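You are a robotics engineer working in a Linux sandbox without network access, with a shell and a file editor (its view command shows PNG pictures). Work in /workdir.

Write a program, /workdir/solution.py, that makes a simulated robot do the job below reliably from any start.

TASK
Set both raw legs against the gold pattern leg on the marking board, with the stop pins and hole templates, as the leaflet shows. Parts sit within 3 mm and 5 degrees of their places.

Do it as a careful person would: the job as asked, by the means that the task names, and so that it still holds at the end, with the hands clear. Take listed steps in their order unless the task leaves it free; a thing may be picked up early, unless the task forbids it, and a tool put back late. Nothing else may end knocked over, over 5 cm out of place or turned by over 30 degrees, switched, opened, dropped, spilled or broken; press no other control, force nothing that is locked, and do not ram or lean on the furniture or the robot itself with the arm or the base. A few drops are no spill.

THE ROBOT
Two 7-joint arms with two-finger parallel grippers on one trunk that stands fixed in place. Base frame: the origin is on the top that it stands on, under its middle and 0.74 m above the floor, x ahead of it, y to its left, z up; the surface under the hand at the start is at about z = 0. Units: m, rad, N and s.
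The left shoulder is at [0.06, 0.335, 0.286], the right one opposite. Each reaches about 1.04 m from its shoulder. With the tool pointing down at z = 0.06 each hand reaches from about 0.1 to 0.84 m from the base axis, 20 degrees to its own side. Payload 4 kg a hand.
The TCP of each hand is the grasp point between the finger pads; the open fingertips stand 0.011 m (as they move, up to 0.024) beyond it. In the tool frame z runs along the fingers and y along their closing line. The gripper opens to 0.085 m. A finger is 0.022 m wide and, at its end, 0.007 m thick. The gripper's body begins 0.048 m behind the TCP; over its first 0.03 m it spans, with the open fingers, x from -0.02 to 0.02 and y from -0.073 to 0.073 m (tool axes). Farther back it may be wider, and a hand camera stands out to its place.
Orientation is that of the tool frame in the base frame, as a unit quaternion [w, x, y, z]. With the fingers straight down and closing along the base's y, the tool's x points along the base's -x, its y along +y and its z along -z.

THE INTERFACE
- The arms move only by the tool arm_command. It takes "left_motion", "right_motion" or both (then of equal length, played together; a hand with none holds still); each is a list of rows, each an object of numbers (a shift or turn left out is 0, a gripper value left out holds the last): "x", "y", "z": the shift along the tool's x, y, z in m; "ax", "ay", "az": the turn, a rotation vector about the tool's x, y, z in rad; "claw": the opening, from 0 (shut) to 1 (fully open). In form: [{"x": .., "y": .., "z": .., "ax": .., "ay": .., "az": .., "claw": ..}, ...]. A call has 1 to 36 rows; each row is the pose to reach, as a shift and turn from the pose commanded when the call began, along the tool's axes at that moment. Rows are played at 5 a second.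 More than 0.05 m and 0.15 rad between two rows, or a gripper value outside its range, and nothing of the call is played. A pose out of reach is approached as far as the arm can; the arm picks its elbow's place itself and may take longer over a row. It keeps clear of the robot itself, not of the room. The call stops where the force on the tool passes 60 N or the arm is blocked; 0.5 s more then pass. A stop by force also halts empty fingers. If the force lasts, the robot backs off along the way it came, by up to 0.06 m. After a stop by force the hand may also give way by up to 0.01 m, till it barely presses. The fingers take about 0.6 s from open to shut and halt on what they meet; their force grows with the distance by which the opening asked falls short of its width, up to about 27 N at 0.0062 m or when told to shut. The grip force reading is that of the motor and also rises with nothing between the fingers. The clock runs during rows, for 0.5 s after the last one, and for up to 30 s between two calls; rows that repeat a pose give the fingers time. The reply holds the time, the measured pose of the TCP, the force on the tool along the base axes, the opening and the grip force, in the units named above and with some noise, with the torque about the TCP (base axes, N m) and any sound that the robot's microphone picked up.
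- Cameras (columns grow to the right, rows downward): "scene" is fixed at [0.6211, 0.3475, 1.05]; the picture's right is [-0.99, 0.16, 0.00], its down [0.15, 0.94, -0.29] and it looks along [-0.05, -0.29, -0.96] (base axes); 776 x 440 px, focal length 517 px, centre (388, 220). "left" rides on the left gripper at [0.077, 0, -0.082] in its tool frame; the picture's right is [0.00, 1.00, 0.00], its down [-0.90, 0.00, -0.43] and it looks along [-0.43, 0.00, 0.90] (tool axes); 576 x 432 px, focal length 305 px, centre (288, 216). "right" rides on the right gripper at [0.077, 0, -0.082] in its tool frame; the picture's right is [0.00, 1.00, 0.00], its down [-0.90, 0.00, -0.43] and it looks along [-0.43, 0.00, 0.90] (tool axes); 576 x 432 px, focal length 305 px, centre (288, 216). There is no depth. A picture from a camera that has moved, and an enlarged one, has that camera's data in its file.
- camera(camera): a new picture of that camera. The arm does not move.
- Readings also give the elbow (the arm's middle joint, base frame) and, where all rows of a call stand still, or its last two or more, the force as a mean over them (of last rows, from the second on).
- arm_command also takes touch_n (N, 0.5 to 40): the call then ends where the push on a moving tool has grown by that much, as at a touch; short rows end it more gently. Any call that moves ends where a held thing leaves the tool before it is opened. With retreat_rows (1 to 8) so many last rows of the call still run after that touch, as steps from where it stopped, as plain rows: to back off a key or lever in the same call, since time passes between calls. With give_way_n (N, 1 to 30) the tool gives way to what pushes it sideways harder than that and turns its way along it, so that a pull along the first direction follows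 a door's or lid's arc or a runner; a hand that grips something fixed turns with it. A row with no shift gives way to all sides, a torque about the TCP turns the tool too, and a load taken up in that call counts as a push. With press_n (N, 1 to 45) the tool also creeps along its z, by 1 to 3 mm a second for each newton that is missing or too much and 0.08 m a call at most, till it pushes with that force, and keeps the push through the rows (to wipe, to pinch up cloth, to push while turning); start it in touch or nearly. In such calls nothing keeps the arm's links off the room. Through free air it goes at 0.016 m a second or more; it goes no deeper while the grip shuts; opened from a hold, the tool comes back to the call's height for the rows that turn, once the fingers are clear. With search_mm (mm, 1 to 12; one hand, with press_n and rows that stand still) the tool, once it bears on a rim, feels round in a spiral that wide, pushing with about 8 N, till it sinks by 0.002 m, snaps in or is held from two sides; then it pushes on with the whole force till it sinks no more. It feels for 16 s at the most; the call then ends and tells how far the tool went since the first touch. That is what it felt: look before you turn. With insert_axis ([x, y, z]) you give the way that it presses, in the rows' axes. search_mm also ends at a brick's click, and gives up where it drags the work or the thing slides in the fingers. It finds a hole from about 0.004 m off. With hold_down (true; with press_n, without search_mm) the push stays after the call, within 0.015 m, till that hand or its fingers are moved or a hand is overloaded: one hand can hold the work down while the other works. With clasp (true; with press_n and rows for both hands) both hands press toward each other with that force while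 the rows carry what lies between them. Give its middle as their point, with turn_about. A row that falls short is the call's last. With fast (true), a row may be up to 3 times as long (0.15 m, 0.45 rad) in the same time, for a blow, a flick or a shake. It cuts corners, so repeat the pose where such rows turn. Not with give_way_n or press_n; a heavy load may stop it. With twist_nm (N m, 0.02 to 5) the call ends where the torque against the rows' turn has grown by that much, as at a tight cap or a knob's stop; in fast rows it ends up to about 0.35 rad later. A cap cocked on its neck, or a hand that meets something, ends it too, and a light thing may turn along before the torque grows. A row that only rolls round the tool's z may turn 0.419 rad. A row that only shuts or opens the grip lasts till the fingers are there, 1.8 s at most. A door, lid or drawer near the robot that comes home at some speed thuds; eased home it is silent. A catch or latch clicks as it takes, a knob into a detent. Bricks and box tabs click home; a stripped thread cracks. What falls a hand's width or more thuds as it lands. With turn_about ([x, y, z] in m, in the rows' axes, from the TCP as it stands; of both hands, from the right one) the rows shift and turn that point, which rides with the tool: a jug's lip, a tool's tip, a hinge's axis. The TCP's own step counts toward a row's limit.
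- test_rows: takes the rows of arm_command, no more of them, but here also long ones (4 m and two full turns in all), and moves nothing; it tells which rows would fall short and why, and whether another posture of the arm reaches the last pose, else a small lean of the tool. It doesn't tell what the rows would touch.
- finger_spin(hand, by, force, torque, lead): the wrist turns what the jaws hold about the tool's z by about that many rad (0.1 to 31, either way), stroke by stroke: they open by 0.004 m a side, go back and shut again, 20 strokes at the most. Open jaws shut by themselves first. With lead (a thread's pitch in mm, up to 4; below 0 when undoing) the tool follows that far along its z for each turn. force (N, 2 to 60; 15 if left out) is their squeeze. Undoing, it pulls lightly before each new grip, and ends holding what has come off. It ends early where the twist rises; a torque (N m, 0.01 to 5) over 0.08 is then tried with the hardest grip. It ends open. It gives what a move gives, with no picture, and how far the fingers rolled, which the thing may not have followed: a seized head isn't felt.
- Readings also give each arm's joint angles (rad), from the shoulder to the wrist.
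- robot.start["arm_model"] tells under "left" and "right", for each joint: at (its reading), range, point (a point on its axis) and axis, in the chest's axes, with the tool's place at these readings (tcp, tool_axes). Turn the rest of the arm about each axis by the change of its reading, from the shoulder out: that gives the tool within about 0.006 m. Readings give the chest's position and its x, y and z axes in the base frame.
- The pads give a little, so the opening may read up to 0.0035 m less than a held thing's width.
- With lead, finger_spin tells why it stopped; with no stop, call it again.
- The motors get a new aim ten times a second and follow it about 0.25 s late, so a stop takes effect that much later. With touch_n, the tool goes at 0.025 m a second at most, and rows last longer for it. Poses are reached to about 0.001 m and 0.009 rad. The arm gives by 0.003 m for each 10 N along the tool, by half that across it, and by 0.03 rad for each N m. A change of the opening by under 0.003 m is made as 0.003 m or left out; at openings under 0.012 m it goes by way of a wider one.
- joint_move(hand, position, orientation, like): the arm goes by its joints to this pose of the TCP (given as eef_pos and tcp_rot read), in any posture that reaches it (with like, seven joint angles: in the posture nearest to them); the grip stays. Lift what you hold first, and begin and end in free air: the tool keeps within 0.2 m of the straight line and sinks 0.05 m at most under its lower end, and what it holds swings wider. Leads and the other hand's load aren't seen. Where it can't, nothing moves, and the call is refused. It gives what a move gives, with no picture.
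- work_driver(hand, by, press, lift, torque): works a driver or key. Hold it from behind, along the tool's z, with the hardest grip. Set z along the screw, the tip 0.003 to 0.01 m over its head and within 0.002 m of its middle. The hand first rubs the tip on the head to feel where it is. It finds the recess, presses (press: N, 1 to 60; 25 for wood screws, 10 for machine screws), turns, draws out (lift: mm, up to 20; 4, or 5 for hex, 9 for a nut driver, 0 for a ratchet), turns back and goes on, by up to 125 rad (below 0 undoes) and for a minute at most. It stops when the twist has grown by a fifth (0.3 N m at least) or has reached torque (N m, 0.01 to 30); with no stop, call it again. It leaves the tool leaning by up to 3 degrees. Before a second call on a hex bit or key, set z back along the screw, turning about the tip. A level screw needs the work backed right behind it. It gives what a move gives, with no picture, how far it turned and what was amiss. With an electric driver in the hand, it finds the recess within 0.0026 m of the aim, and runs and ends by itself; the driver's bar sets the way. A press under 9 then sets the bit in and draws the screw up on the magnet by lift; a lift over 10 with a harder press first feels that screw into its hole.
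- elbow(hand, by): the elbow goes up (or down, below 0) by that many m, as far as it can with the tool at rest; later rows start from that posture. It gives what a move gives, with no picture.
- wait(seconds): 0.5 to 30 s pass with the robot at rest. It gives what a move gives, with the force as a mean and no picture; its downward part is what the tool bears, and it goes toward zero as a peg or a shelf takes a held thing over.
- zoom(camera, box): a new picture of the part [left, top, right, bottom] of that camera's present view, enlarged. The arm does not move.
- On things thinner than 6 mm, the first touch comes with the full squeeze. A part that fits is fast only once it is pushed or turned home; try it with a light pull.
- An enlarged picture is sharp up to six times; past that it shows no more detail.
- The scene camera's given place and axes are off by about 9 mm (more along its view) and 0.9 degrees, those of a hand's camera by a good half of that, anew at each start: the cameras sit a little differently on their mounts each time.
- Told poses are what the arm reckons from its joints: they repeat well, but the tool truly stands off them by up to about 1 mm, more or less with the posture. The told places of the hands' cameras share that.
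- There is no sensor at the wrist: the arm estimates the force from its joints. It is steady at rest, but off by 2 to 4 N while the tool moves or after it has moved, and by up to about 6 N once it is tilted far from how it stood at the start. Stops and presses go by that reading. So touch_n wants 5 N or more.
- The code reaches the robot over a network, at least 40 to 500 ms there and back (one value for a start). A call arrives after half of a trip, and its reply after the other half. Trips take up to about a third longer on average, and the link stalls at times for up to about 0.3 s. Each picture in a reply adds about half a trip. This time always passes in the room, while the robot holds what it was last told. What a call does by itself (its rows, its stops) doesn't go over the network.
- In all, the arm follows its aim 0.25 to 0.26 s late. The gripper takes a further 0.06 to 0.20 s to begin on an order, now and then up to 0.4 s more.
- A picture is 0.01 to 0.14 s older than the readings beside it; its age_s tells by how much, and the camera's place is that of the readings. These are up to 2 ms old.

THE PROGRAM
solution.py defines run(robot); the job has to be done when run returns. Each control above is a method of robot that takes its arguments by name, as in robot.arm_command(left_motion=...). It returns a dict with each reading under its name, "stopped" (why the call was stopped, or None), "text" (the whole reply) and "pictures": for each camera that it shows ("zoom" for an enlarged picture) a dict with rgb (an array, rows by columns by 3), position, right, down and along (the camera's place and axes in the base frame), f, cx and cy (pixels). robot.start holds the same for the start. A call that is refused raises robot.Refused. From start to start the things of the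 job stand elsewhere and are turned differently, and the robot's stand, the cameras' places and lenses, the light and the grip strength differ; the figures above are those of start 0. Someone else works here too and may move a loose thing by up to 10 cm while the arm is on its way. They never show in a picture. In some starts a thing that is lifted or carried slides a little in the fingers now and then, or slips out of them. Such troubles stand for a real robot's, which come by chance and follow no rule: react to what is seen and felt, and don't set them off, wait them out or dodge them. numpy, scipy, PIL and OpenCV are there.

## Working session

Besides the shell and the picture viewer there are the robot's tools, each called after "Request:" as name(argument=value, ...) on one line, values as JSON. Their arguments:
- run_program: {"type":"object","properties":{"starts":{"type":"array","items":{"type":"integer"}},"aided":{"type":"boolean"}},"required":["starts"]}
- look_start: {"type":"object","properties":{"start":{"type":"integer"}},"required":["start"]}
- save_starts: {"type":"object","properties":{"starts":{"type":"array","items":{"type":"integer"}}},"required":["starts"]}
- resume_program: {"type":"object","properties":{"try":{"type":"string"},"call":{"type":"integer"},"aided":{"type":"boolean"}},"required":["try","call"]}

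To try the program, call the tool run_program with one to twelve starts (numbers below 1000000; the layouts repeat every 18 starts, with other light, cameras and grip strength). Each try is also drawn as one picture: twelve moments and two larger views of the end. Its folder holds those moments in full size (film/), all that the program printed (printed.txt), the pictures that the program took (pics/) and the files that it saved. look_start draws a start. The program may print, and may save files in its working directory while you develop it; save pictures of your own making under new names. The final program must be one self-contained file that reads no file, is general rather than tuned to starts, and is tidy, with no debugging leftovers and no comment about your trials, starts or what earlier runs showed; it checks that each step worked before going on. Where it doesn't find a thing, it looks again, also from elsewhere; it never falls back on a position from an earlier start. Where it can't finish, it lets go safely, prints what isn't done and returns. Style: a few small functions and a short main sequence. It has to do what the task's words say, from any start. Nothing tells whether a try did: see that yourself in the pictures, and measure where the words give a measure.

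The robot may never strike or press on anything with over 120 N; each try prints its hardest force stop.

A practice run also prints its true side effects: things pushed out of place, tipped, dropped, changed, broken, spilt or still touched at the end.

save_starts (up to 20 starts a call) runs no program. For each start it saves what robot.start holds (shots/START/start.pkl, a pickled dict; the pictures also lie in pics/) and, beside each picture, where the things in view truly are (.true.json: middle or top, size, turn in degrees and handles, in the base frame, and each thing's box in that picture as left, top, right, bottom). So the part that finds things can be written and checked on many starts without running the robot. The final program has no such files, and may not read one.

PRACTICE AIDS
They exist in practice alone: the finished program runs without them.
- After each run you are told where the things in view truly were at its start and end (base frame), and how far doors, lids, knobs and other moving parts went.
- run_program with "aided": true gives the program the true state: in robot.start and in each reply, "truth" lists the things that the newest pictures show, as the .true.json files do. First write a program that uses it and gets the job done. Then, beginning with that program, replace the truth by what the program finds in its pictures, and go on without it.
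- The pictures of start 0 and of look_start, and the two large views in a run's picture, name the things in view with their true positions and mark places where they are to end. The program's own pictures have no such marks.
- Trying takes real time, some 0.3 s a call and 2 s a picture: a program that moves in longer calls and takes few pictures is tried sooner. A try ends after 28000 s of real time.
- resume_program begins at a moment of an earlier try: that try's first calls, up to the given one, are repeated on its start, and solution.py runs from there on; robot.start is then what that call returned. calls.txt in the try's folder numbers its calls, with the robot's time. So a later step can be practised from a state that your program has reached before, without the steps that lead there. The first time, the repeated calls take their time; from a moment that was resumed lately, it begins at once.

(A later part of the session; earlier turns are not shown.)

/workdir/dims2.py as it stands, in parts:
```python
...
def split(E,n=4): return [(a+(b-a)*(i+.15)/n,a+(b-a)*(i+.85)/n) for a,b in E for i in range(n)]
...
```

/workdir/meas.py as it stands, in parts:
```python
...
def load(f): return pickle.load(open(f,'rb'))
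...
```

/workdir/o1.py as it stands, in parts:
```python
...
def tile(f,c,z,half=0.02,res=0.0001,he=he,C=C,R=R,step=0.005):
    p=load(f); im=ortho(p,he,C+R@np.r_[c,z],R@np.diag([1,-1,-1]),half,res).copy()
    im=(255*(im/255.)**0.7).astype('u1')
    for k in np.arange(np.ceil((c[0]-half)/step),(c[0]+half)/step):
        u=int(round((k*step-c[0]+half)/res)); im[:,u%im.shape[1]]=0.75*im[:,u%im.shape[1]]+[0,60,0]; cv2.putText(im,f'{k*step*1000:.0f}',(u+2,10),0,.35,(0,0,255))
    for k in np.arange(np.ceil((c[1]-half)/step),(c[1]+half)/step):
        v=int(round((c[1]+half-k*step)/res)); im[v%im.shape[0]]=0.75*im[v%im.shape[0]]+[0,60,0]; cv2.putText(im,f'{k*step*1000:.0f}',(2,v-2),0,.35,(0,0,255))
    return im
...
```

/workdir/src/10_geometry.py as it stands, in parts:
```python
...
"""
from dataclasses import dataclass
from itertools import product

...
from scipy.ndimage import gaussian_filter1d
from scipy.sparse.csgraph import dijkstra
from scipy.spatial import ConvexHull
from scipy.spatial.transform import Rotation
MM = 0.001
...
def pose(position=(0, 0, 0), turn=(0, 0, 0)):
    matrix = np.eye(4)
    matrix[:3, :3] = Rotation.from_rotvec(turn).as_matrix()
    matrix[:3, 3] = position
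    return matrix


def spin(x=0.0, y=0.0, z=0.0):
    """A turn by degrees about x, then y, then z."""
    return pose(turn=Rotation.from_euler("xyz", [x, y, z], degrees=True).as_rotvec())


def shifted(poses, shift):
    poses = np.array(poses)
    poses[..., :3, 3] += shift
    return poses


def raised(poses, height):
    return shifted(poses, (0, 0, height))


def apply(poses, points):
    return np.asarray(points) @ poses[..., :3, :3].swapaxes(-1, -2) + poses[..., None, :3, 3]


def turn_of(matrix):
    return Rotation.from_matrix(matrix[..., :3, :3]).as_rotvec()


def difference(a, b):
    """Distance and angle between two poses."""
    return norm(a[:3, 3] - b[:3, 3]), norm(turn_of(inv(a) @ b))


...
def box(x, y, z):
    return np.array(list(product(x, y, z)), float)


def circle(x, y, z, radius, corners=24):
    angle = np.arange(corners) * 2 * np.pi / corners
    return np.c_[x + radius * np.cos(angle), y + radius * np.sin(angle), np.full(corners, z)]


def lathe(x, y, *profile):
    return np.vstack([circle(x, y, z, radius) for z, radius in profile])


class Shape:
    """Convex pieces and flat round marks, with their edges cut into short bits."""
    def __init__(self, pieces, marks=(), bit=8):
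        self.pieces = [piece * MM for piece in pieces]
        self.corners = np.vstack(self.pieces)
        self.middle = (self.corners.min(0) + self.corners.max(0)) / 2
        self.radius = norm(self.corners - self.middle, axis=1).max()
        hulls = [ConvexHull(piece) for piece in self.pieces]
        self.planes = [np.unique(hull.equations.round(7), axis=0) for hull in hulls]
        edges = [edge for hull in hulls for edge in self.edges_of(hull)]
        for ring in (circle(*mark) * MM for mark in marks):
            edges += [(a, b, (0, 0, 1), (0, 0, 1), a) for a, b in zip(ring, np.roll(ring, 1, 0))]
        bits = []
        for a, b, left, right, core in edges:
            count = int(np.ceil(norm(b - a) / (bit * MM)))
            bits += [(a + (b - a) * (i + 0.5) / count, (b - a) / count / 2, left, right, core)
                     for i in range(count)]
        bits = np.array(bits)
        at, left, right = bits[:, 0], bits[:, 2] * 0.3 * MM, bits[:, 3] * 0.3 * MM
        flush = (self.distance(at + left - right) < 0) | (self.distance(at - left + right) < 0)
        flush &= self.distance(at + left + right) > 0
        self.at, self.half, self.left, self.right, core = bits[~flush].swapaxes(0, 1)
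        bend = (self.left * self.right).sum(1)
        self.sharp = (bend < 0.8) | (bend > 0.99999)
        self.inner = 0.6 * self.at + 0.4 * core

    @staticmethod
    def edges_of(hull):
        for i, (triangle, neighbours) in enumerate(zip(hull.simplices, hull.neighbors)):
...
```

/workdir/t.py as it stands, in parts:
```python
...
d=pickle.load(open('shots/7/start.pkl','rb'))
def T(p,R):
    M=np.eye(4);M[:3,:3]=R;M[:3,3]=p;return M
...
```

View /workdir/v/a.png

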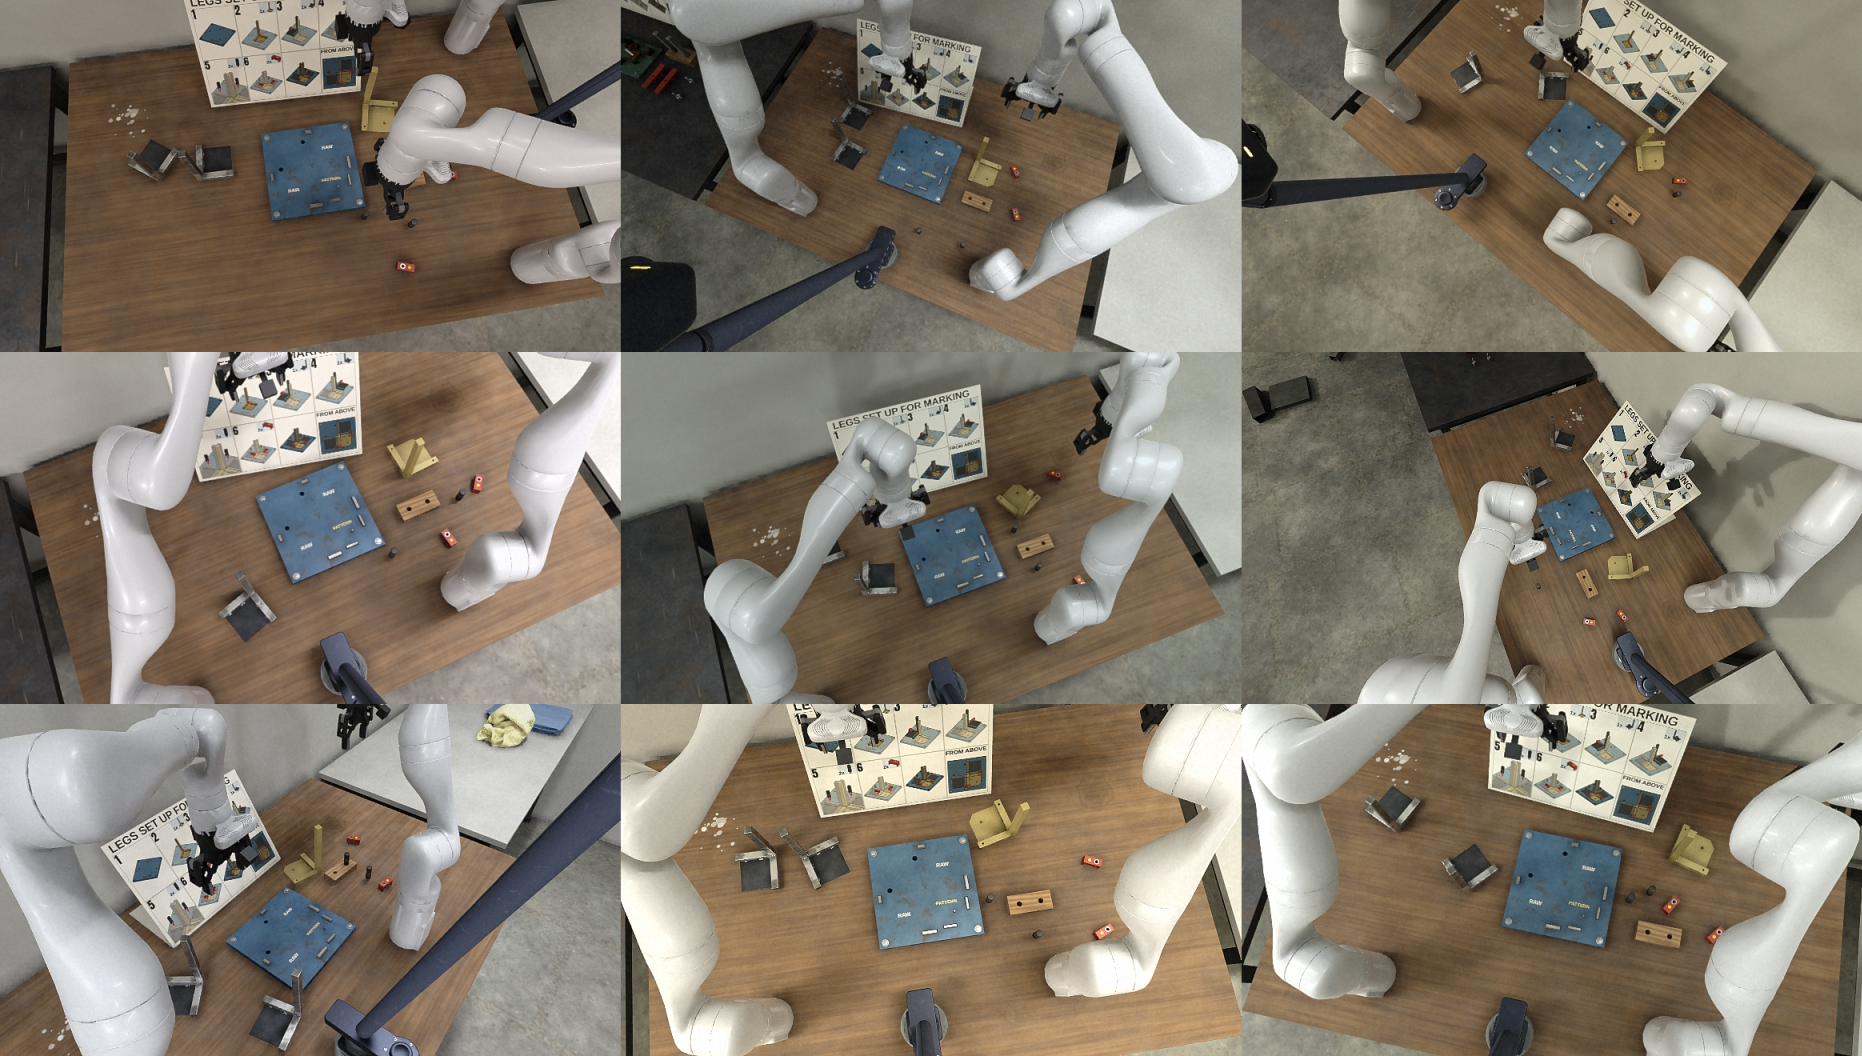

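View /workdir/v/b.png

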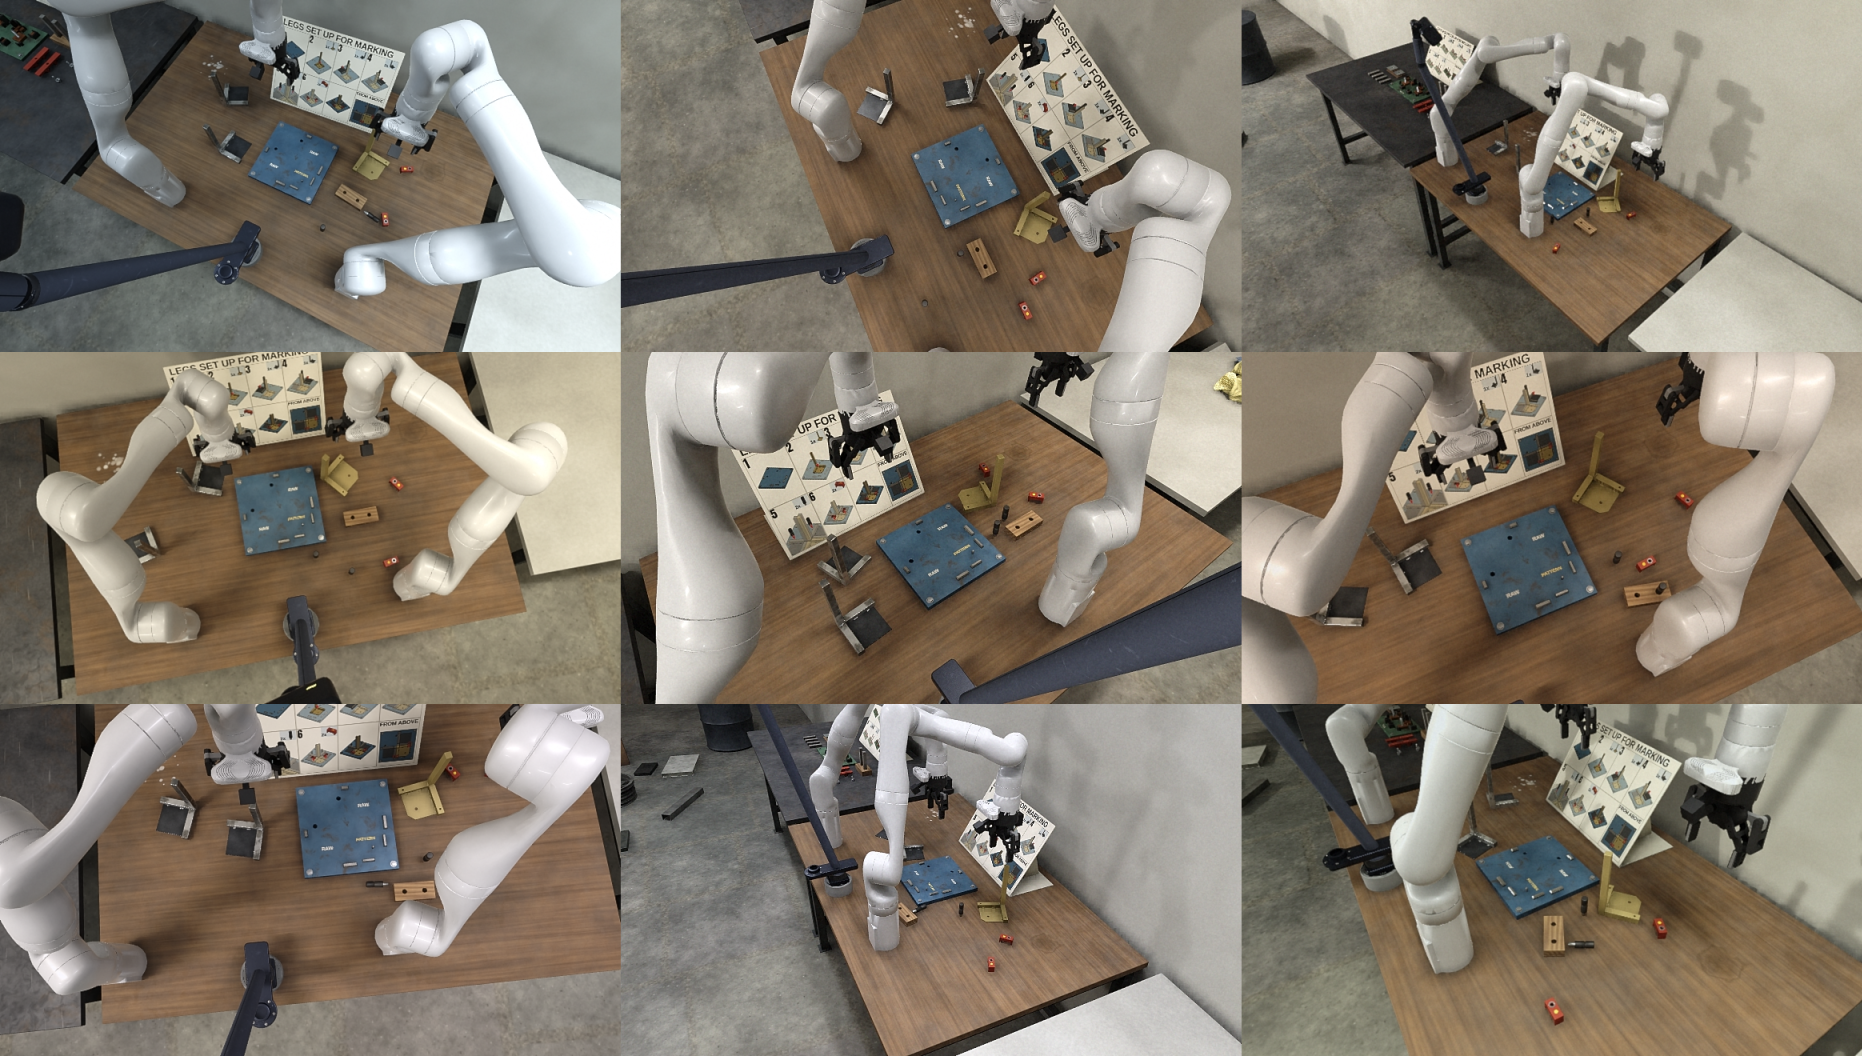

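```bash
cd /workdir && cat > lay.py <<'E'
import json,glob,pickle,numpy as np
def things(s):
    out=[]
    for k in [d for d in glob.glob('shots/*') if int(d.split('/')[1])%18==s]:
        for f in glob.glob(k+'/pics/*.true.json'):
            for t in json.load(open(f))['things']:
                if not any(o['name']==t['name'] and np.linalg.norm(np.subtract(o['centre'],t['centre']))<0.012 for o in out): out.append(t)
    return sorted(out,key=lambda t:t['name'])
if __name__=='__main__':
    for s in range(18):
        print(s,' | '.join('%s %d,%d,%d y%d%s'%(t['name'].split()[-1][:4] if 'leg' not in t['name'] else t['name'][:3],*(np.array(t['centre'])*1000).round(),t['yaw'],' t%d'%t['tilt'] if t['tilt'] else '') for t in things(s)))
    st=pickle.load(open('shots/0/start.pkl','rb')); print(st['arm_model'])
    for s in range(18):
        st=pickle.load(open(f'shots/{s}/start.pkl','rb')); print(s,st['left_eef_pos'],st['left_joint angles'],st['right_eef_pos'],st['right_joint angles'])
E
python3 lay.py
```

```text
0 gol 347,-120,89 y76 | temp 368,289,11 y71 | temp 204,74,11 y-106 | leaf 589,-311,133 y178 | bloc 320,70,11 y180 | raw 805,-60,89 y178 | raw 965,-93,89 y-127 | pin 444,151,28 y-88 | pin 332,189,28 y48
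1 gol 392,-224,89 y179 | temp 286,-369,11 y123 | temp 436,-322,11 y-48 | leaf 613,134,133 y-84 | bloc 280,-230,11 y-90 | raw 274,261,89 y173 | raw 427,309,89 y174 | pin 109,-84,28 y-47 | pin 121,-234,28 y68
2 gol 425,-398,89 y-138 | temp 416,-517,11 y36 | leaf 609,-179,133 y-89 | raw 415,-5,89 y-145 | raw 265,247,89 y74 | pin 180,-426,28 y-127 | pin 369,-530,28 y33
3 gol 411,-384,89 y-86 | temp 177,-359,11 y99 | temp 273,-494,11 y52 | leaf 610,-88,133 y-103 | bloc 280,-330,11 y-90 | raw 199,149,89 y107 | pin 194,-216,28 y-51 | pin 258,-432,28 y-59
4 gol 438,-398,89 y-65 | temp 138,-455,11 y-76 | temp 470,-534,11 y-41 | leaf 652,-138,133 y-94 | bloc 280,-380,11 y-90 | raw 351,70,89 y-108 | raw 493,194,89 y-88 | pin 347,-342,28 y120 | pin 219,-359,28 y149
5 gol 278,-124,89 y-22 | temp 118,-45,11 y-76 | temp 146,72,11 y147 | leaf 563,-319,133 y-176 | bloc 270,20,11 y180 | raw 760,17,89 y-84 | raw 887,-171,89 y-132 | pin 468,156,28 y-106 | pin 331,188,28 y89
6 gol 432,-350,89 y-18 | temp 191,-445,11 y170 | temp 374,-560,11 y110 | leaf 608,-146,133 y-90 | bloc 327,-416,11 y-97 | raw 177,60,89 y14 | raw 391,143,89 y38 | pin 245,-439,28 y159 | pin 324,-441,36 y-97
7 gol 434,-224,89 y14 | temp 139,-434,11 y23 | temp 304,-445,11 y-24 | leaf 609,-33,133 y-90 | bloc 230,-280,11 y-90 | raw 397,175,89 y-163 | raw 400,337,89 y89 | pin 154,-279,28 y-127 | pin 250,-189,28 y111
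8 gol 500,-335,89 y-104 | temp 307,-408,11 y52 | temp 354,-299,11 y58 | leaf 635,-28,133 y-94 | bloc 280,-280,11 y-90 | raw 350,182,89 y-41 | raw 458,403,89 y-23 | pin 345,-201,28 y133 | pin 373,-245,28 y178
9 gol 445,-246,89 y171 | temp 286,-358,11 y-62 | temp 486,-363,11 y28 | leaf 652,6,133 y-86 | bloc 308,-227,11 y-98 | raw 303,221,89 y-94 | raw 498,332,89 y-64 | pin 166,-187,28 y-57 | pin 278,-314,8 y-11 t90
10 gol 461,-115,89 y-141 | temp 397,-242,11 y-83 | temp 326,-301,11 y179 | leaf 648,151,133 y-89 | bloc 280,-130,11 y-90 | raw 447,359,89 y76 | raw 188,417,89 y130 | pin 231,-95,28 y-113 | pin 91,-171,28 y-142
11 gol 414,-449,89 y141 | temp 53,-487,11 y114 | temp 434,-567,11 y81 | leaf 548,-131,133 y-91 | bloc 230,-480,11 y-90 | raw 295,-35,89 y-95 | raw 303,248,89 y94 | pin 291,-437,28 y93 | pin 144,-362,28 y101
12 gol 418,-201,89 y-141 | temp 131,-290,11 y10 | temp 361,-357,11 y124 | leaf 659,30,133 y-90 | bloc 280,-230,11 y-90 | raw 481,199,89 y-111 | raw 306,430,89 y14 | pin 188,-77,28 y83 | pin 122,-169,28 y-2
13 gol 446,-395,89 y-18 | temp 337,-535,11 y-46 | temp 515,-491,11 y75 | leaf 643,-77,133 y-89 | bloc 280,-430,11 y-90 | raw 455,21,89 y-70 | raw 273,63,89 y-176 | pin 305,-350,28 y76 | pin 331,-406,28 y-11
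14 gol 453,-378,89 y125 | temp 355,-564,11 y-70 | temp 243,-398,11 y5 | leaf 659,-127,133 y-89 | bloc 178,-366,11 y-104 | raw 443,87,89 y-170 | raw 420,258,89 y-115 | pin 277,-337,28 y119 | pin 172,-390,36 y-104
15 gol 397,-445,89 y100 | temp 466,-537,11 y124 | temp 467,-641,11 y-112 | leaf 596,-242,133 y-90 | bloc 163,-394,11 y-92 | raw 341,22,89 y78 | raw 419,194,89 y72 | pin 192,-306,8 y175 t90 | pin 243,-436,28 y-98
16 gol 446,-352,89 y157 | temp 416,-493,11 y44 | temp 315,-569,11 y153 | leaf 653,-87,133 y-91 | bloc 161,-242,11 y-79 | raw 344,110,89 y-106 | raw 307,303,89 y127 | pin 342,-318,28 y-93 | pin 222,-233,8 y-77 t90
17 gol 464,-408,89 y-52 | temp 172,-563,11 y176 | temp 480,-517,11 y-27 | leaf 656,-86,133 y-93 | bloc 268,-408,11 y-121 | raw 255,7,89 y-159 | raw 445,210,89 y-16 | pin 367,-384,28 y104 | pin 307,-459,8 y-123 t90
{'left': {'at': [-0.06056, 0.38101, -0.71419, 1.61478, 0.26005, 1.24302, 2.43962], 'range': [[-3.05433, 3.05433], [-2.19911, 2.19911], [-3.05433, 3.05433], [0.03491, 2.53073], [-3.05433, 3.05433], [-2.04204, 2.04204], [-3.05433, 3.05433]], 'point': [[0.06, 0.33, -0.1283], [0.0597, 0.3354, 0.0], [0.1374, 0.3465, 0.1953], [0.2119, 0.3461, 0.3922], [0.3589, 0.2136, 0.3267], [0.4354, 0.1487, 0.2927], [0.4353, 0.1485, 0.1252]], 'axis': [[0.0, 0.0, -1.0], [-0.0605, 0.9982, 0.0], [0.3711, 0.0225, 0.9283], [0.5612, 0.791, -0.2435], [0.7228, -0.6118, -0.3215], [0.646, 0.7633, -0.0001], [0.0003, -0.0004, -1.0]], 'slides': [False, False, False, False, False, False, False], 'tcp': [0.4354, 0.1484, -0.0168], 'tool_axes': [[-1.0, 0.0003, -0.0003], [0.0003, 1.0, -0.0004], [0.0003, -0.0004, -1.0]]}, 'right': {'at': [-0.122, 0.36547, -0.72326, 1.70519, 0.26023, 1.16955, 2.46964], 'range': [[-3.05433, 3.05433], [-2.19911, 2.19911], [-3.05433, 3.05433], [0.03491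, 2.53073], [-3.05433, 3.05433], [-2.04204, 2.04204], [-3.05433, 3.05433]], 'point': [[0.06, -0.33, -0.1283], [0.0593, -0.3353, 0.0], [0.1332, -0.3508, 0.1965], [0.2045, -0.3547, 0.3945], [0.3514, -0.2302, 0.3146], [0.4277, -0.1694, 0.2733], [0.4276, -0.1693, 0.1058]], 'axis': [[0.0, 0.0, 1.0], [0.1217, 0.9926, 0.0], [-0.3547, 0.0435, -0.934], [-0.5224, 0.8193, 0.2365], [-0.721, -0.5724, 0.3906], [-0.6219, 0.7831, -0.0003], [-0.0002, 0.0002, 1.0]], 'slides': [False, False, False, False, False, False, False], 'tcp': [0.4276, -0.1694, -0.0362], 'tool_axes': [[-1.0, 0.0007, -0.0002], [0.0007, 1.0, -0.0002], [0.0002, -0.0002, -1.0]]}}
0 [0.4356, 0.1482, 0.2688] [-0.061, 0.38, -0.714, 1.614, 0.26, 1.243, 2.44] [0.4277, -0.1696, 0.2495] [-0.122, 0.365, -0.723, 1.705, 0.26, 1.169, 2.47]
1 [0.4489, 0.0989, 0.2879] [0.178, 0.415, -0.534, 1.459, 0.213, 1.326, 2.416] [0.482, -0.2516, 0.3194] [-0.572, 0.6, -1.325, 1.449, 0.581, 1.532, 2.414]
2 [0.3721, -0.0551, 0.3399] [0.878, 0.447, -0.016, 1.175, 0.007, 1.52, 2.25] [0.0645, -0.8006, 0.2488] [-1.499, 0.429, 0.096, 1.497, -0.042, 1.215, -1.539]
3 [0.5406, -0.0505, 0.3266] [0.595, 0.826, -0.267, 0.56, 0.199, 1.772, 2.402] [0.4577, -0.5984, 0.2915] [-0.276, 0.442, 0.504, 1.382, -0.213, 1.368, -2.36]
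4 [0.3757, -0.0158, 0.3486] [0.597, 0.403, -0.374, 1.246, 0.143, 1.518, 2.194] [0.4112, -0.5547, 0.2769] [-0.211, 0.3, 0.483, 1.628, -0.147, 1.248, -2.419]
5 [0.4227, 0.1811, 0.2673] [-0.122, 0.312, -0.668, 1.695, 0.204, 1.208, 2.541] [0.4736, -0.2666, 0.2545] [-0.489, 0.471, -0.946, 1.635, 0.4, 1.243, 2.606]
6 [0.3742, -0.0404, 0.2592] [0.66, 0.483, -0.325, 1.408, 0.155, 1.276, 2.143] [0.431, -0.6162, 0.3139] [-0.387, 0.398, 0.421, 1.361, -0.161, 1.417, -2.339]
7 [0.5399, 0.0612, 0.2843] [0.3, 0.641, -0.426, 1.08, 0.251, 1.468, 2.466] [0.4833, -0.5439, 0.2975] [0.0, 0.464, 0.75, 1.393, -0.314, 1.407, -2.393]
8 [0.539, 0.0686, 0.3057] [0.302, 0.618, -0.4, 1.045, 0.225, 1.517, 2.496] [0.5479, -0.4754, 0.2631] [0.197, 0.606, 0.874, 1.344, -0.461, 1.398, -2.477]
9 [0.448, 0.1035, 0.2994] [0.133, 0.41, -0.592, 1.44, 0.23, 1.361, 2.407] [0.3672, -0.2764, 0.349] [2.018, -0.524, 1.237, 1.751, 0.494, 1.576, 2.32]
10 [0.5194, 0.2694, 0.3004] [-0.546, 0.712, -1.326, 1.377, 0.686, 1.564, 2.426] [0.4381, -0.1394, 0.3041] [0.002, 0.356, -0.656, 1.513, 0.22, 1.347, 2.463]
11 [0.4526, -0.0786, 0.3455] [0.867, 0.649, 0.161, 0.815, -0.098, 1.686, 2.391] [0.4239, -0.6161, 0.2903] [-0.487, 0.386, 0.272, 1.438, -0.103, 1.332, -2.379]
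12 [0.448, 0.1041, 0.2612] [0.15, 0.431, -0.555, 1.531, 0.234, 1.246, 2.402] [0.4101, -0.2088, 0.337] [-0.576, 0.37, -1.267, 1.578, 0.356, 1.454, 2.423]
13 [0.4516, -0.085, 0.2752] [0.899, 0.661, 0.185, 1.019, -0.113, 1.47, 2.402] [0.4111, -0.5692, 0.2842] [-0.291, 0.309, 0.421, 1.585, -0.131, 1.276, -2.409]
14 [0.4526, -0.0813, 0.3073] [0.881, 0.648, 0.169, 0.941, -0.101, 1.56, 2.396] [0.4116, -0.5145, 0.305] [0.054, 0.25, 0.696, 1.628, -0.164, 1.323, -2.473]
15 [0.3729, -0.046, 0.3437] [0.916, 0.429, 0.07, 1.19, -0.03, 1.525, 2.292] [0.4377, -0.612, 0.2772] [-0.421, 0.417, 0.337, 1.442, -0.138, 1.306, -2.375]
16 [0.3752, -0.0321, 0.2648] [0.649, 0.463, -0.318, 1.421, 0.147, 1.279, 2.164] [0.3998, -0.429, 0.3161] [0.859, 0.384, 1.581, 1.733, -0.386, 1.424, -2.361]
17 [0.5378, -0.0772, 0.285] [0.539, 0.906, -0.623, 0.614, 0.483, 1.709, 2.257] [0.4903, -0.5707, 0.2647] [-0.175, 0.499, 0.55, 1.395, -0.262, 1.319, -2.407]
```

```bash
cd /workdir && cat > src/20_things.py <<'E'


# ---------------------------------------------------------------- the things of the job

@dataclass(eq=False)
class Kind:
    name: str
    shape: Shape
    colour: str = ""
    rests: tuple = (np.eye(4),)     # the ways in which it can lie on the table
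    turns: int = 1                  # how often it looks the same in a turn about its own z
    grips: tuple = ()
    sink: float = 0.0               # how deep it goes into its seat
    lean: float = 90.0              # how far the tool may lean when it is seated, in degrees


@dataclass(eq=False)
class Thing:
    kind: Kind
    pose: np.ndarray

    @property
    def middle(self):
        return apply(self.pose, self.kind.shape.middle)[0]


@dataclass(eq=False)
class Grip:
    pose: np.ndarray                # of the tool, in the thing's frame
    width: float
    cost: float


def fingertip(gap):
    """How far the fingertips stand beyond the TCP."""
    return np.interp(gap, [0.016, 0.042, 0.060, 0.085], [0.0242, 0.022, 0.0189, 0.0108])


def grips(height, width, yaws, tilts, depth, sides=(0,), cost=0.0, at=(0, 0)):
    """Grips on a point of a thing, which lies on the pads by depth from the tips and by side from their middle."""
    return [Grip(pose(np.r_[at, height] * MM) @ spin(180, tilt, yaw)
                 @ pose((side * MM, 0, depth * MM - fingertip(width * MM))), width * MM, cost + abs(side) / 20)
            for yaw, tilt, side in product(yaws, tilts, sides)]


def lying(shape, *turns):
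    return [raised(turn, -apply(turn, shape.corners)[:, 2].min()) for turn in turns]


def leg(name, colour, cut, holes):
    plate = [(x, y, z) for x, y in [(-48, -48), (42, -48), (42, 42 - cut), (42 - cut, 42), (-48, 42)] for z in (0, 3)]
    shape = Shape([box((-48, -32), (-48, -32), (0, 178)), box((-48, 48), (-48, -32), (0, 16)),
                   box((-48, -32), (-48, 48), (0, 16)), np.array(plate, float)], holes)
    post = dict(width=16, yaws=range(0, 360, 90), at=(-40, -40))
    on_post = (grips(160, tilts=(0, -15, 15), depth=14, sides=(0, -6, 6), **post)
               + grips(145, tilts=(-30, 30, -45, 45, -60, 60, -75, 75), depth=19, **post)
               + grips(70, tilts=(-45, 45), depth=4.5, sides=(-6.5, 6.5), cost=3, **post))
    return Kind(name, shape, colour, lying(shape, spin(), spin(x=90), spin(y=-90)), 1, on_post, 9 * MM, 20)


def pin():
    shape = Shape([lathe(0, 0, (14, 8), (55, 8), (56, 7)), lathe(0, 0, (0, 4), (1, 5), (14, 5))], bit=5)
    yaws = range(0, 360, 30)
    on_head = (grips(47, 16, yaws, (0, -15, 15, -30, 30, -45, 45), depth=10)
               + grips(44, 16, yaws, (-45, 45, -60, 60), depth=4.5, sides=(-6.5, 6.5), cost=1)
               + grips(42, 16, yaws, (-90, 90), depth=6, cost=1))
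    return Kind("stop pin", shape, "dark", lying(shape, spin(), spin(y=90)), 12, on_head, 14 * MM)


def template():
    feet = [box((-9, 9), (16.7 * side, 20.7 * side), (0, 10)) for side in (-1, 1)]
    shape = Shape([box((-9, 9), (-20.7, 20.7), (10, 22)), *feet],
                  [(0, 8, 22, 3.7), (0, -8, 22, 6.2), (0, -8, 22, 4.2)], bit=4)
    upright = (0, -15, 15, -30, 30, -45, 45)
    on_body = (grips(16, 41.4, (0, 180), upright, depth=7) + grips(16, 18, (90, 270), upright, depth=7, cost=0.5)
               + grips(11, 41.4, (0, 180), (-45, 45, -90, 90, -135, 135, 180), depth=5, sides=(-6, 0, 6), cost=2)
               + grips(16, 18, (90, 270), (-45, 45, -90, 90, -135, 135), depth=7, cost=2))
    rests = lying(shape, spin(), spin(y=90), spin(y=-90), spin(x=180), spin(x=90), spin(x=-90))
    return Kind("hole template", shape, "red", rests, 1, on_body, 10 * MM)


def board():
    tops = [((-93.3, -88.8), (-58.4, -30.4)), ((-100.9, -94.8), (-12.5, 19.5)), ((102.1, 108.2), (-14.5, 1.5))]
    stops = [np.vstack([box(x, y, [24.1]), box(np.add(x, (-2, 2)), np.add(y, (-2, 2)), (16, 22.1))])
             for top in tops for x, y in (top, top[::-1])]
    dowel = lathe(-59.4, -59.4, (16, 3.25), (23, 3.25), (26, 1.5))
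    holes = [(12.05, 80.2, 15.2, 5.5), (80.2, 12.05, 15.2, 5.5)]
    washers = [(x, y, 17.4, 8) for x, y in product((-106.1, 106.1), repeat=2)]
    slab = box((-119.1, 119.1), (-119.1, 119.1), (0, 16))
    return Kind("marking board", Shape([slab, dowel, *stops], holes + washers), "blue")


def leaflet():
    sheet = np.array([(x, y, z) for x, z in [(-96.5, 0), (-94, 0), (53.5, 265)] for y in (-210, 210)], float)
    return Kind("leaflet", Shape([sheet], bit=20), "pale")


GOLD = leg("gold pattern leg", "gold", 16, [(15, 15, 3, 3.75), (36, -40, 16, 2.5), (-40, 36, 16, 2.5)])
RAW = leg("raw leg", "grey", 0, [])
PIN, TEMPLATE, BOARD, LEAFLET = pin(), template(), board(), leaflet()
BLOCK = Kind("pin block", Shape([box((-50, 50), (-22, 22), (0, 22))], [(-25, 0, 22, 5.5), (25, 0, 22, 5.5)], 5),
             "wood", turns=2)
WALL = Kind("wall", Shape([box((420, 900), (-1500, 1500), (0, 1500))], bit=1000))
STAND = Kind("robot's stand", Shape([
    lathe(0, 0, (0, 50), (85, 50)), box((-105, 72), (-27, 27), (85, 112)),
    np.vstack([circle(0, 0, 110, 22), circle(-215, 0, 1000, 22)]),
    *[lathe(60, y, (0, 52), (335, 52)) for y in (-330, 330)]], bit=1000))


@dataclass
class Step:
    name: str
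    kind: Kind
    place: np.ndarray               # in the board's frame, whose x points to the leaflet
    away: tuple                     # the side of the place that is free of other parts


def place(x, y, z, yaw=0):
    return pose(np.array([x, y, z]) * MM) @ spin(z=yaw)


STEPS = [Step("gold pattern leg", GOLD, place(-44.4, -44.4, 16, 180), (0, 0, 0)),
         Step("left raw leg", RAW, place(-44.4, 51.6, 16, 90), (-0.5, 1, 0)),
         Step("far raw leg", RAW, place(51.6, -44.4, 16, -90), (1, -0.5, 0)),
         Step("left stop pin", PIN, place(12.05, 80.2, 2), (0.6, 0, 0)),
         Step("far stop pin", PIN, place(80.2, 12.05, 2), (0, 0.6, 0)),
         Step("near hole template", TEMPLATE, place(-80.4, 3.6, 22, 180), (0, 0, 0)),
         Step("right hole template", TEMPLATE, place(3.6, -80.4, 22, 90), (0, 0, 0))]
E
cat > src/30_planning.py <<'E'


# ---------------------------------------------------------------- reach and free room

UPPER_ARM, FOREARM, WRIST_TO_TCP = 0.4208, 0.3145, 0.3095
CAMERA = pose((0.077, 0, -0.082)) @ spin(y=-25.5) @ spin(z=90)
BACK_OFF = pose((0, 0, -0.06))
FINGER_ROOM = 14 * MM
RANDOM = np.random.default_rng(0)


def posture(shoulder, tools):
    """Joint angles with the elbow up, the elbow and wrist points, and how far the nearest joint limit is."""
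    wrist = tools[:, :3, 3] - WRIST_TO_TCP * tools[:, :3, 2]
    x, y, z = (wrist - shoulder).T
    out, span, heading = np.hypot(x, y), np.sqrt(x * x + y * y + z * z), np.arctan2(y, x)
    bend = np.arccos(np.clip((span**2 - UPPER_ARM**2 - FOREARM**2) / (2 * UPPER_ARM * FOREARM), -1, 1))
    lean = np.arctan2(out, z) - np.arctan2(FOREARM * np.sin(bend), UPPER_ARM + FOREARM * np.cos(bend))
    elbow = shoulder + UPPER_ARM * np.c_[np.sin(lean) * x / out, np.sin(lean) * y / out, np.cos(lean)]
    hand = Rotation.from_euler("ZY", np.c_[heading, lean + bend]).inv().as_matrix() @ tools[:, :3, :3]
    twist, nod = np.arctan2(hand[:, 1, 2], hand[:, 0, 2]), np.arccos(hand[:, 2, 2].clip(-1, 1))
    roll = np.arctan2(-hand[:, 2, 1], hand[:, 2, 0])
    slack = np.min([2.48 - bend, bend - 0.3, 1.95 - nod, nod - 0.2, 1.8 - abs(twist), 2.75 - abs(roll),
                    2.4 - abs(heading), 5 * (out - 0.15)], axis=0)
    return np.c_[heading, lean, 0 * lean, bend, twist, nod, roll], elbow, wrist, slack


def filled(x, y, z, radius):
    """Balls (x, y, z, radius) that fill a box given in mm."""
    axes = [np.linspace(a + radius, b - radius, int(np.ceil((b - a - 2 * radius) / (1.6 * radius))) + 1)
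            for a, b in (x, y, z)]
    return box(*axes, ) @ np.eye(3, 4) * MM + (0, 0, 0, radius * MM)


@cache
def hand_balls(gap):
    """The hand in its tool frame, as balls; all but the fingers with room to spare."""
    y, tip = gap / 2 / MM, fingertip(gap) / MM
    finger = np.vstack([filled((-11, 11), (y, y + 7), (tip - 38, tip), 3.5),
                        filled((-11, 11), (y, y + 14), (tip - 44, tip - 16), 7),
                        filled((-14, 14), (y + 2, y + 34), (tip - 66, tip - 38), 14),
                        filled((-20, 20), (25, 75), (-100, -42), 20)])
    body = [filled((-28, 28), (-45, 45), (-110, -46), 28), filled((-46, 46), (-46, 46), (-265, -85), 46),
            filled((-54, 54), (-54, 54), (-364, -230), 54), filled((30, 92), (-54, 54), (-188, -130), 29),
            filled((55, 105), (-25, 25), (-135, -73), 25)]
    return np.vstack([finger, finger * (1, -1, 1, 1), *body])


def clearance(balls, things):
    """For each set of balls, the least distance to the table and the things, up to 3 cm."""
    points, radii = balls[..., :3], balls[..., 3]
    room = np.minimum(points[..., 2] - radii, 0.03)
    for thing in things:
        corners = apply(thing.pose, thing.kind.shape.corners)
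        low, high = corners.min(0), corners.max(0)
        near = (abs(points - (low + high) / 2) - (high - low) / 2).max(-1) < radii + 0.03
        distance = thing.kind.shape.distance(apply(inv(thing.pose), points[near])) - radii[near]
        room[near] = np.minimum(room[near], distance)
    return room.min(-1)


def robot_balls(shoulder, tools, gap, load=None):
    """Hand, load and arm at each of the tool poses. The load's pose is in the tool frame."""
    balls = hand_balls(round(gap, 3))
    if load:
        balls = np.vstack([balls, apply(load.pose, load.kind.shape.skin) @ np.eye(3, 4)])
    _, elbow, wrist, _ = posture(shoulder, tools)
    share = np.linspace(0, 1, 6)[:, None, None]
    links = np.vstack([elbow + share * (wrist - elbow), elbow + 0.6 * share * (shoulder - elbow)]).swapaxes(0, 1)
    radii = np.r_[balls[:, 3], np.full(12, 0.06)]
    points = np.concatenate([apply(tools, balls[:, :3]), links], axis=1)
    return np.dstack([points, np.broadcast_to(radii, points.shape[:2])])


def effort(shoulder, tools, gap, things, load=None):
    """How awkward each tool pose is: infinite if it is out of reach or touches something."""
    slack = posture(shoulder, tools)[3]
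    room = np.zeros(len(tools))
    room[slack > 0] = clearance(robot_balls(shoulder, tools[slack > 0], gap, load), things)
    return np.where(room > 1 * MM, 0.006 / (room + 1e-9) + (0.5 - slack).clip(0), np.inf)


def bent_way(start, goal, rounds, freedom):
    """Poses from start to goal by two random corners, with so many extra rounds about the vertical."""
    ends = np.array([start[:3, 3], goal[:3, 3]])
    detour = RANDOM.normal(0, 0.12, (2, 3)) * freedom * (RANDOM.random((2, 1)) < 0.6)
    detour[:, 2] = abs(RANDOM.normal(0, 0.15, 2)) * freedom
    corners = np.vstack([ends[0], ends + detour, ends[1]])
    if RANDOM.random() < freedom / 2:
        corners[1:3, 2] = corners[:, 2].max()
    lengths = norm(np.diff(corners, axis=0), axis=1)
    turning = (lengths + 0.01) * np.r_[RANDOM.random() < 0.3, 1, RANDOM.random() < 0.3]
    turning /= turning.sum()
    turn, extra = turn_of(goal @ inv(start)), np.array([0, 0, 2 * np.pi * rounds])
    steps = np.maximum(lengths / 0.012, turning * norm(turn + extra) / 0.09).astype(int) + 1
    ticks, marks = np.arange(steps.sum() + 1), np.r_[0, steps.cumsum()]
    share = np.interp(ticks, marks, np.r_[0, turning.cumsum()])[:, None]
    way = np.tile(start, (len(ticks), 1, 1))
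    way[:, :3, 3] = np.transpose([np.interp(ticks, marks, values) for values in corners.T])
    way[:, :3, :3] = (Rotation.from_rotvec(share * extra) * Rotation.from_rotvec(share * turn)).as_matrix() @ start[:3, :3]
    return way


def find_way(shoulder, start, goal, gap, things, load=None):
    """The easiest of many random ways, or None. A load is carried as low as is safe."""
    best, least = None, np.inf
    for freedom in np.linspace(0, 1.2, 240):
        way = bent_way(start, goal, 0, freedom)
        roll = posture(shoulder, way)[0][:, 6]
        rounds = round((np.unwrap(roll)[-1] - roll[-1]) / (2 * np.pi))
        way = bent_way(start, goal, rounds, freedom) if rounds else way
        weight = 0.3 + (8 * (way[:, 2, 3] - min(start[2, 3], goal[2, 3])) if load else 0 * way[:, 2, 3])
        if (weight + 0.2).sum() >= least or np.isinf(effort(shoulder, way[3:-3:6], gap, things, load)).any():
            continue
        costs = effort(shoulder, way[1:], gap, things, load)
        cost = weight.sum() + (costs + 5 * costs**2).sum()
        if cost < least:
            best, least = way, cost
        if best is not None and freedom > 0.4:
            break
    return best
E
python3 - <<'E'
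import re
s=open('/workdir/src/10_geometry.py').read()
s=s.replace("from itertools import product","from functools import cache\nfrom itertools import product").replace("from scipy.sparse.csgraph import dijkstra\n","")
s=s.replace("        self.inner = 0.6 * self.at + 0.4 * core\n","        self.inner = 0.6 * self.at + 0.4 * core\n        points = np.vstack([self.corners, self.at, self.inner])\n        self.skin = points[np.unique((points / (1.5 * bit * MM)).round(), axis=0, return_index=True)[1]]\n")
open('/workdir/src/10_geometry.py','w').write(s)
E
cat > build.sh <<'E'
#!/bin/bash
cd /workdir; cat src/*.py > lib.py
E
chmod +x build.sh; ./build.sh; python3 - <<'E'
import time; t=time.time()
from lib import *
print(time.time()-t)
for k in (GOLD,RAW,PIN,TEMPLATE,BOARD,LEAFLET,BLOCK): print(k.name,len(k.shape.at),len(k.shape.skin),len(k.grips),[len(p) for p in k.shape.planes])
print(len(hand_balls(0.03)))
print(CAMERA.round(2))
import pickle
st=pickle.load(open('shots/15/start.pkl','rb'))
for n,y in (('left',.33),('right',-.33)):
    q=st[n+'_tcp_rot']; T=pose(st[n+'_eef_pos'],Rotation.from_quat(np.roll(q,-1)).as_rotvec())
    print(posture(np.array([.06,y,.286]),T[None]),st[n+'_joint angles'],st[n+'_elbow'])
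E
```

```text
0.799952507019043
gold pattern leg 329 141 84 [6, 6, 6, 7]
raw leg 258 140 84 [6, 6, 6, 6]
stop pin 480 63 204 [50, 50]
hole template 192 100 82 [6, 6, 6]
marking board 756 356 0 [6, 50, 10, 10, 10, 10, 10, 10]
leaflet 129 89 0 [5]
pin block 184 148 0 [6]
97
[[ 0.   -0.9  -0.43  0.08]
 [ 1.    0.    0.    0.  ]
 [ 0.   -0.43  0.9  -0.08]
 [ 0.    0.    0.    1.  ]]
(array([[-8.76738590e-01,  4.29022927e-01,  0.00000000e+00,
         1.19096335e+00,  2.05325583e-16,  1.52160637e+00,
         2.26685406e+00]]), array([[0.17196981, 0.19545015, 0.668664  ]]), array([[ 0.3729, -0.046 ,  0.6532]]), array([0.42839363])) [0.916, 0.429, 0.07, 1.19, -0.03, 1.525, 2.292] [0.1711, 0.1941, 0.6681]
(array([[-6.40284058e-01,  4.11209514e-01,  0.00000000e+00,
         1.43333288e+00, -1.66644059e-03,  1.29585577e+00,
         2.50176006e+00]]), array([[ 0.19488514, -0.43048747,  0.67172128]]), array([[ 0.4377    , -0.611381  ,  0.58669938]]), array([0.24823994])) [-0.421, 0.417, 0.337, 1.442, -0.138, 1.306, -2.375] [0.215, -0.406, 0.67]
```

```bash
cd /workdir && cat >> src/30_planning.py <<'E'


@dataclass
class Move:
    """One way to take a thing and set it down at a goal."""
    arm: "Arm"
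    grip: Grip
    goal: np.ndarray
    cost: float


def grip_costs(shoulder, kind, at, grips, things):
    """How awkward it is to come to, or to leave, each grip on a thing of that kind at that pose."""
    tools, widths = at @ np.array([grip.pose for grip in grips]), np.array([grip.width for grip in grips])
    costs = np.where(abs(tools[:, 2, 1]) < 0.3, 3 * (1 + tools[:, 2, 2]), np.inf)
    with_it = things + [Thing(kind, at)]
    for width in set(widths):
        for step, lift, gap, around in [(np.eye(4), 0, width, things), (np.eye(4), LIFT, width, things),
                                        (np.eye(4), 0, width + FINGER_ROOM, with_it),
                                        (BACK_OFF, 0, width + FINGER_ROOM, with_it)]:
            left = (widths == width) & np.isfinite(costs)
            if left.any():
                costs[left] += effort(shoulder, raised(tools[left] @ step, lift), gap, around) / 2
    return costs


def moves(arms, thing, goal, things, lean=90):
    """All moves of the thing to the goal, the easiest first."""
    kind, found = thing.kind, []
    for arm in arms:
        taking = grip_costs(arm.shoulder, kind, thing.pose, kind.grips, things)
        usable = [(grip, grip.cost + cost) for grip, cost in zip(kind.grips, taking) if np.isfinite(cost)]
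        for turned in (goal @ spin(z=360 * k / kind.turns) for k in range(kind.turns) if usable):
            setting = grip_costs(arm.shoulder, kind, turned, [grip for grip, _ in usable], things)
            found += [Move(arm, grip, turned, cost + more + 0.2 * difference(thing.pose, turned)[1])
                      for (grip, cost), more in zip(usable, setting)
                      if np.isfinite(more) and -(turned @ grip.pose)[2, 2] > np.cos(np.radians(lean))]
    return sorted(found, key=lambda move: move.cost)


def detours(arms, thing, goal, things, board):
    """Moves to free spots on the table from where the thing can be taken anew for the goal."""
    kind, found = thing.kind, []
    for _ in range(2000):
        rest = kind.rests[RANDOM.integers(len(kind.rests)) if thing.pose[2, 2] < -0.5 else 0]
        spot = board.pose @ pose(RANDOM.uniform((-0.26, -0.4, 0), (0.16, 0.4, 0))) @ spin(z=RANDOM.uniform(0, 360)) @ rest
        if clearance(apply(spot, kind.shape.skin) @ np.eye(3, 4) + (0, 0, 0.03, 0.0), things) < 0.025:
            continue
        first = moves(arms, thing, spot, things)
        second = first and moves(arms, Thing(kind, spot), goal, things, kind.lean)
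        if second:
            found.append(replace(first[0], cost=first[0].cost + second[0].cost + 3 * difference(thing.pose, spot)[0]))
        if len(found) >= 12:
            break
    return sorted(found, key=lambda move: move.cost)
E
sed -i 's/^FINGER_ROOM = 14 \* MM/FINGER_ROOM, LIFT = 14 * MM, 32 * MM/' src/30_planning.py
sed -i 's/from dataclasses import dataclass/from dataclasses import dataclass, replace/' src/10_geometry.py
cat > tplan.py <<'E'
import time,sys
from lib import *
import lay
KINDS={k.name:k for k in (GOLD,RAW,PIN,TEMPLATE,BLOCK,LEAFLET)}
def from_truth(t):
    k=KINDS[t['name']]; c=np.array(t['centre'])
    if k is LEAFLET: return Thing(k,pose(np.r_[c[:2],0])@spin(z=t['yaw']+90))
    R=spin(z=t['yaw'])@spin(y=t['tilt']); 
    h={GOLD:.089,RAW:.089,PIN:.028,TEMPLATE:.011,BLOCK:.011}[k]
    return Thing(k,pose(c)@R@pose((0,0,-h)))
class A:
    def __init__(s,n,y): s.name=n; s.shoulder=np.array([.06,y,.286])
arms=[A('left',.33),A('right',-.33)]
import pickle,cv2
def board_of(s):
    st=pickle.load(open(f'shots/{s}/start.pkl','rb')); p=st['pictures']['scene']
    im=np.log(p['rgb'].astype('f4')+8); a=im[...,0]-im[...,2]
    m=(cv2.GaussianBlur(a,(0,0),1)<-0.25).astype('u1'); n,l,stt,c=cv2.connectedComponentsWithStats(m); k=1+stt[1:,4].argmax()
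    v,u=np.nonzero(l==k); d=np.outer((u-p['cx'])/p['f'],p['right'])+np.outer((v-p['cy'])/p['f'],p['down'])+p['along']
    X=p['position']+d*((0.016-p['position'][2])/d[:,2:]); lo,hi=np.percentile(X,[0.3,99.7],axis=0)
    return pose(np.r_[(lo+hi)[:2]/2,0])@spin(z=-90 if s in(0,5) else 0)
if __name__=='__main__':
  for s in map(int,sys.argv[1:]) if sys.argv[1:] else range(18):
    parts=[from_truth(t) for t in lay.things(s)]
    board=Thing(BOARD,board_of(s)); fixed=[board,Thing(WALL,board.pose),Thing(STAND,np.eye(4))]
    print('== layout',s,board.pose[:2,3].round(3))
    done=[]
    for st in STEPS:
        c=[p for p in parts if p.kind is st.kind and p not in done]
        if not c: continue
        th=min(c,key=lambda p:norm(p.middle-board.middle)); done.append(th)
        others=fixed+[p for p in parts if p is not th]; goal=board.pose@st.place
        for k in range(3):
            t=time.time(); ms=moves(arms,th,goal,others,th.kind.lean); direct=bool(ms)
            if not ms: ms=detours(arms,th,goal,others,board)
            t1=time.time()
            if not ms: print('  ',st.name,'NONE',th.pose[:3,3]); break
            for i,m in enumerate(ms[:6]):
                hover=shifted(raised(m.goal,th.kind.sink+.01),board.pose[:3,:3]@st.away*0.012*direct)
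                way=find_way(m.arm.shoulder,raised(th.pose@m.grip.pose,LIFT),hover@m.grip.pose,m.grip.width,others,Thing(th.kind,inv(m.grip.pose)))
                if way is not None: break
            tl=lambda T:round(np.degrees(np.arccos(-T[2,2])))
            print('   %-20s %s %-5s n=%d i=%d cost %.1f tilt %d/%d w%d'%(st.name,'direct' if direct else 'detour',m.arm.name,len(ms),i,m.cost,tl(th.pose@m.grip.pose),tl(m.goal@m.grip.pose),m.grip.width*1000),'way',None if way is None else (len(way),round(way[:,2,3].max()-way[0,2,3],3)),'t %.1f %.1f'%(t1-t,time.time()-t1))
            th.pose=m.goal
            if direct: break
E
./build.sh; time python3 tplan.py
```

```text
== layout 0 [0.564 0.016]
   gold pattern leg     direct left  n=64 i=0 cost 1.8 tilt 15/15 w16 way (26, np.float64(0.025)) t 0.1 0.6
   left raw leg         detour right n=12 i=0 cost 9.2 tilt 30/30 w16 way (48, np.float64(0.051)) t 1.8 0.7
   left raw leg         direct left  n=2 i=0 cost 4.0 tilt 0/0 w16 way (31, np.float64(0.032)) t 0.0 0.7
   far raw leg          detour left  n=12 i=0 cost 11.6 tilt 60/60 w16 way (44, np.float64(0.01)) t 1.6 0.8/workdir/tplan.py:42: RuntimeWarning: invalid value encountered in arccos
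  tl=lambda T:round(np.degrees(np.arccos(-T[2,2])))
Traceback (most recent call last):
  File "/workdir/tplan.py", line 43, in <module>
    print('   %-20s %s %-5s n=%d i=%d cost %.1f tilt %d/%d w%d'%(st.name,'direct' if direct else 'detour',m.arm.name,len(ms),i,m.cost,tl(th.pose@m.grip.pose),tl(m.goal@m.grip.pose),m.grip.width*1000),'way',None if way is None else (len(way),round(way[:,2,3].max()-way[0,2,3],3)),'t %.1f %.1f'%(t1-t,time.time()-t1))
                                                                                                                                      ~~^^^^^^^^^^^^^^^^^^^^^
  File "/workdir/tplan.py", line 42, in <lambda>
    tl=lambda T:round(np.degrees(np.arccos(-T[2,2])))
                ~~~~~^^^^^^^^^^^^^^^^^^^^^^^^^^^^^^^^
ValueError: cannot convert float NaN to integer

real	0m7.078s
user	0m6.969s
sys	0m0.078s
```

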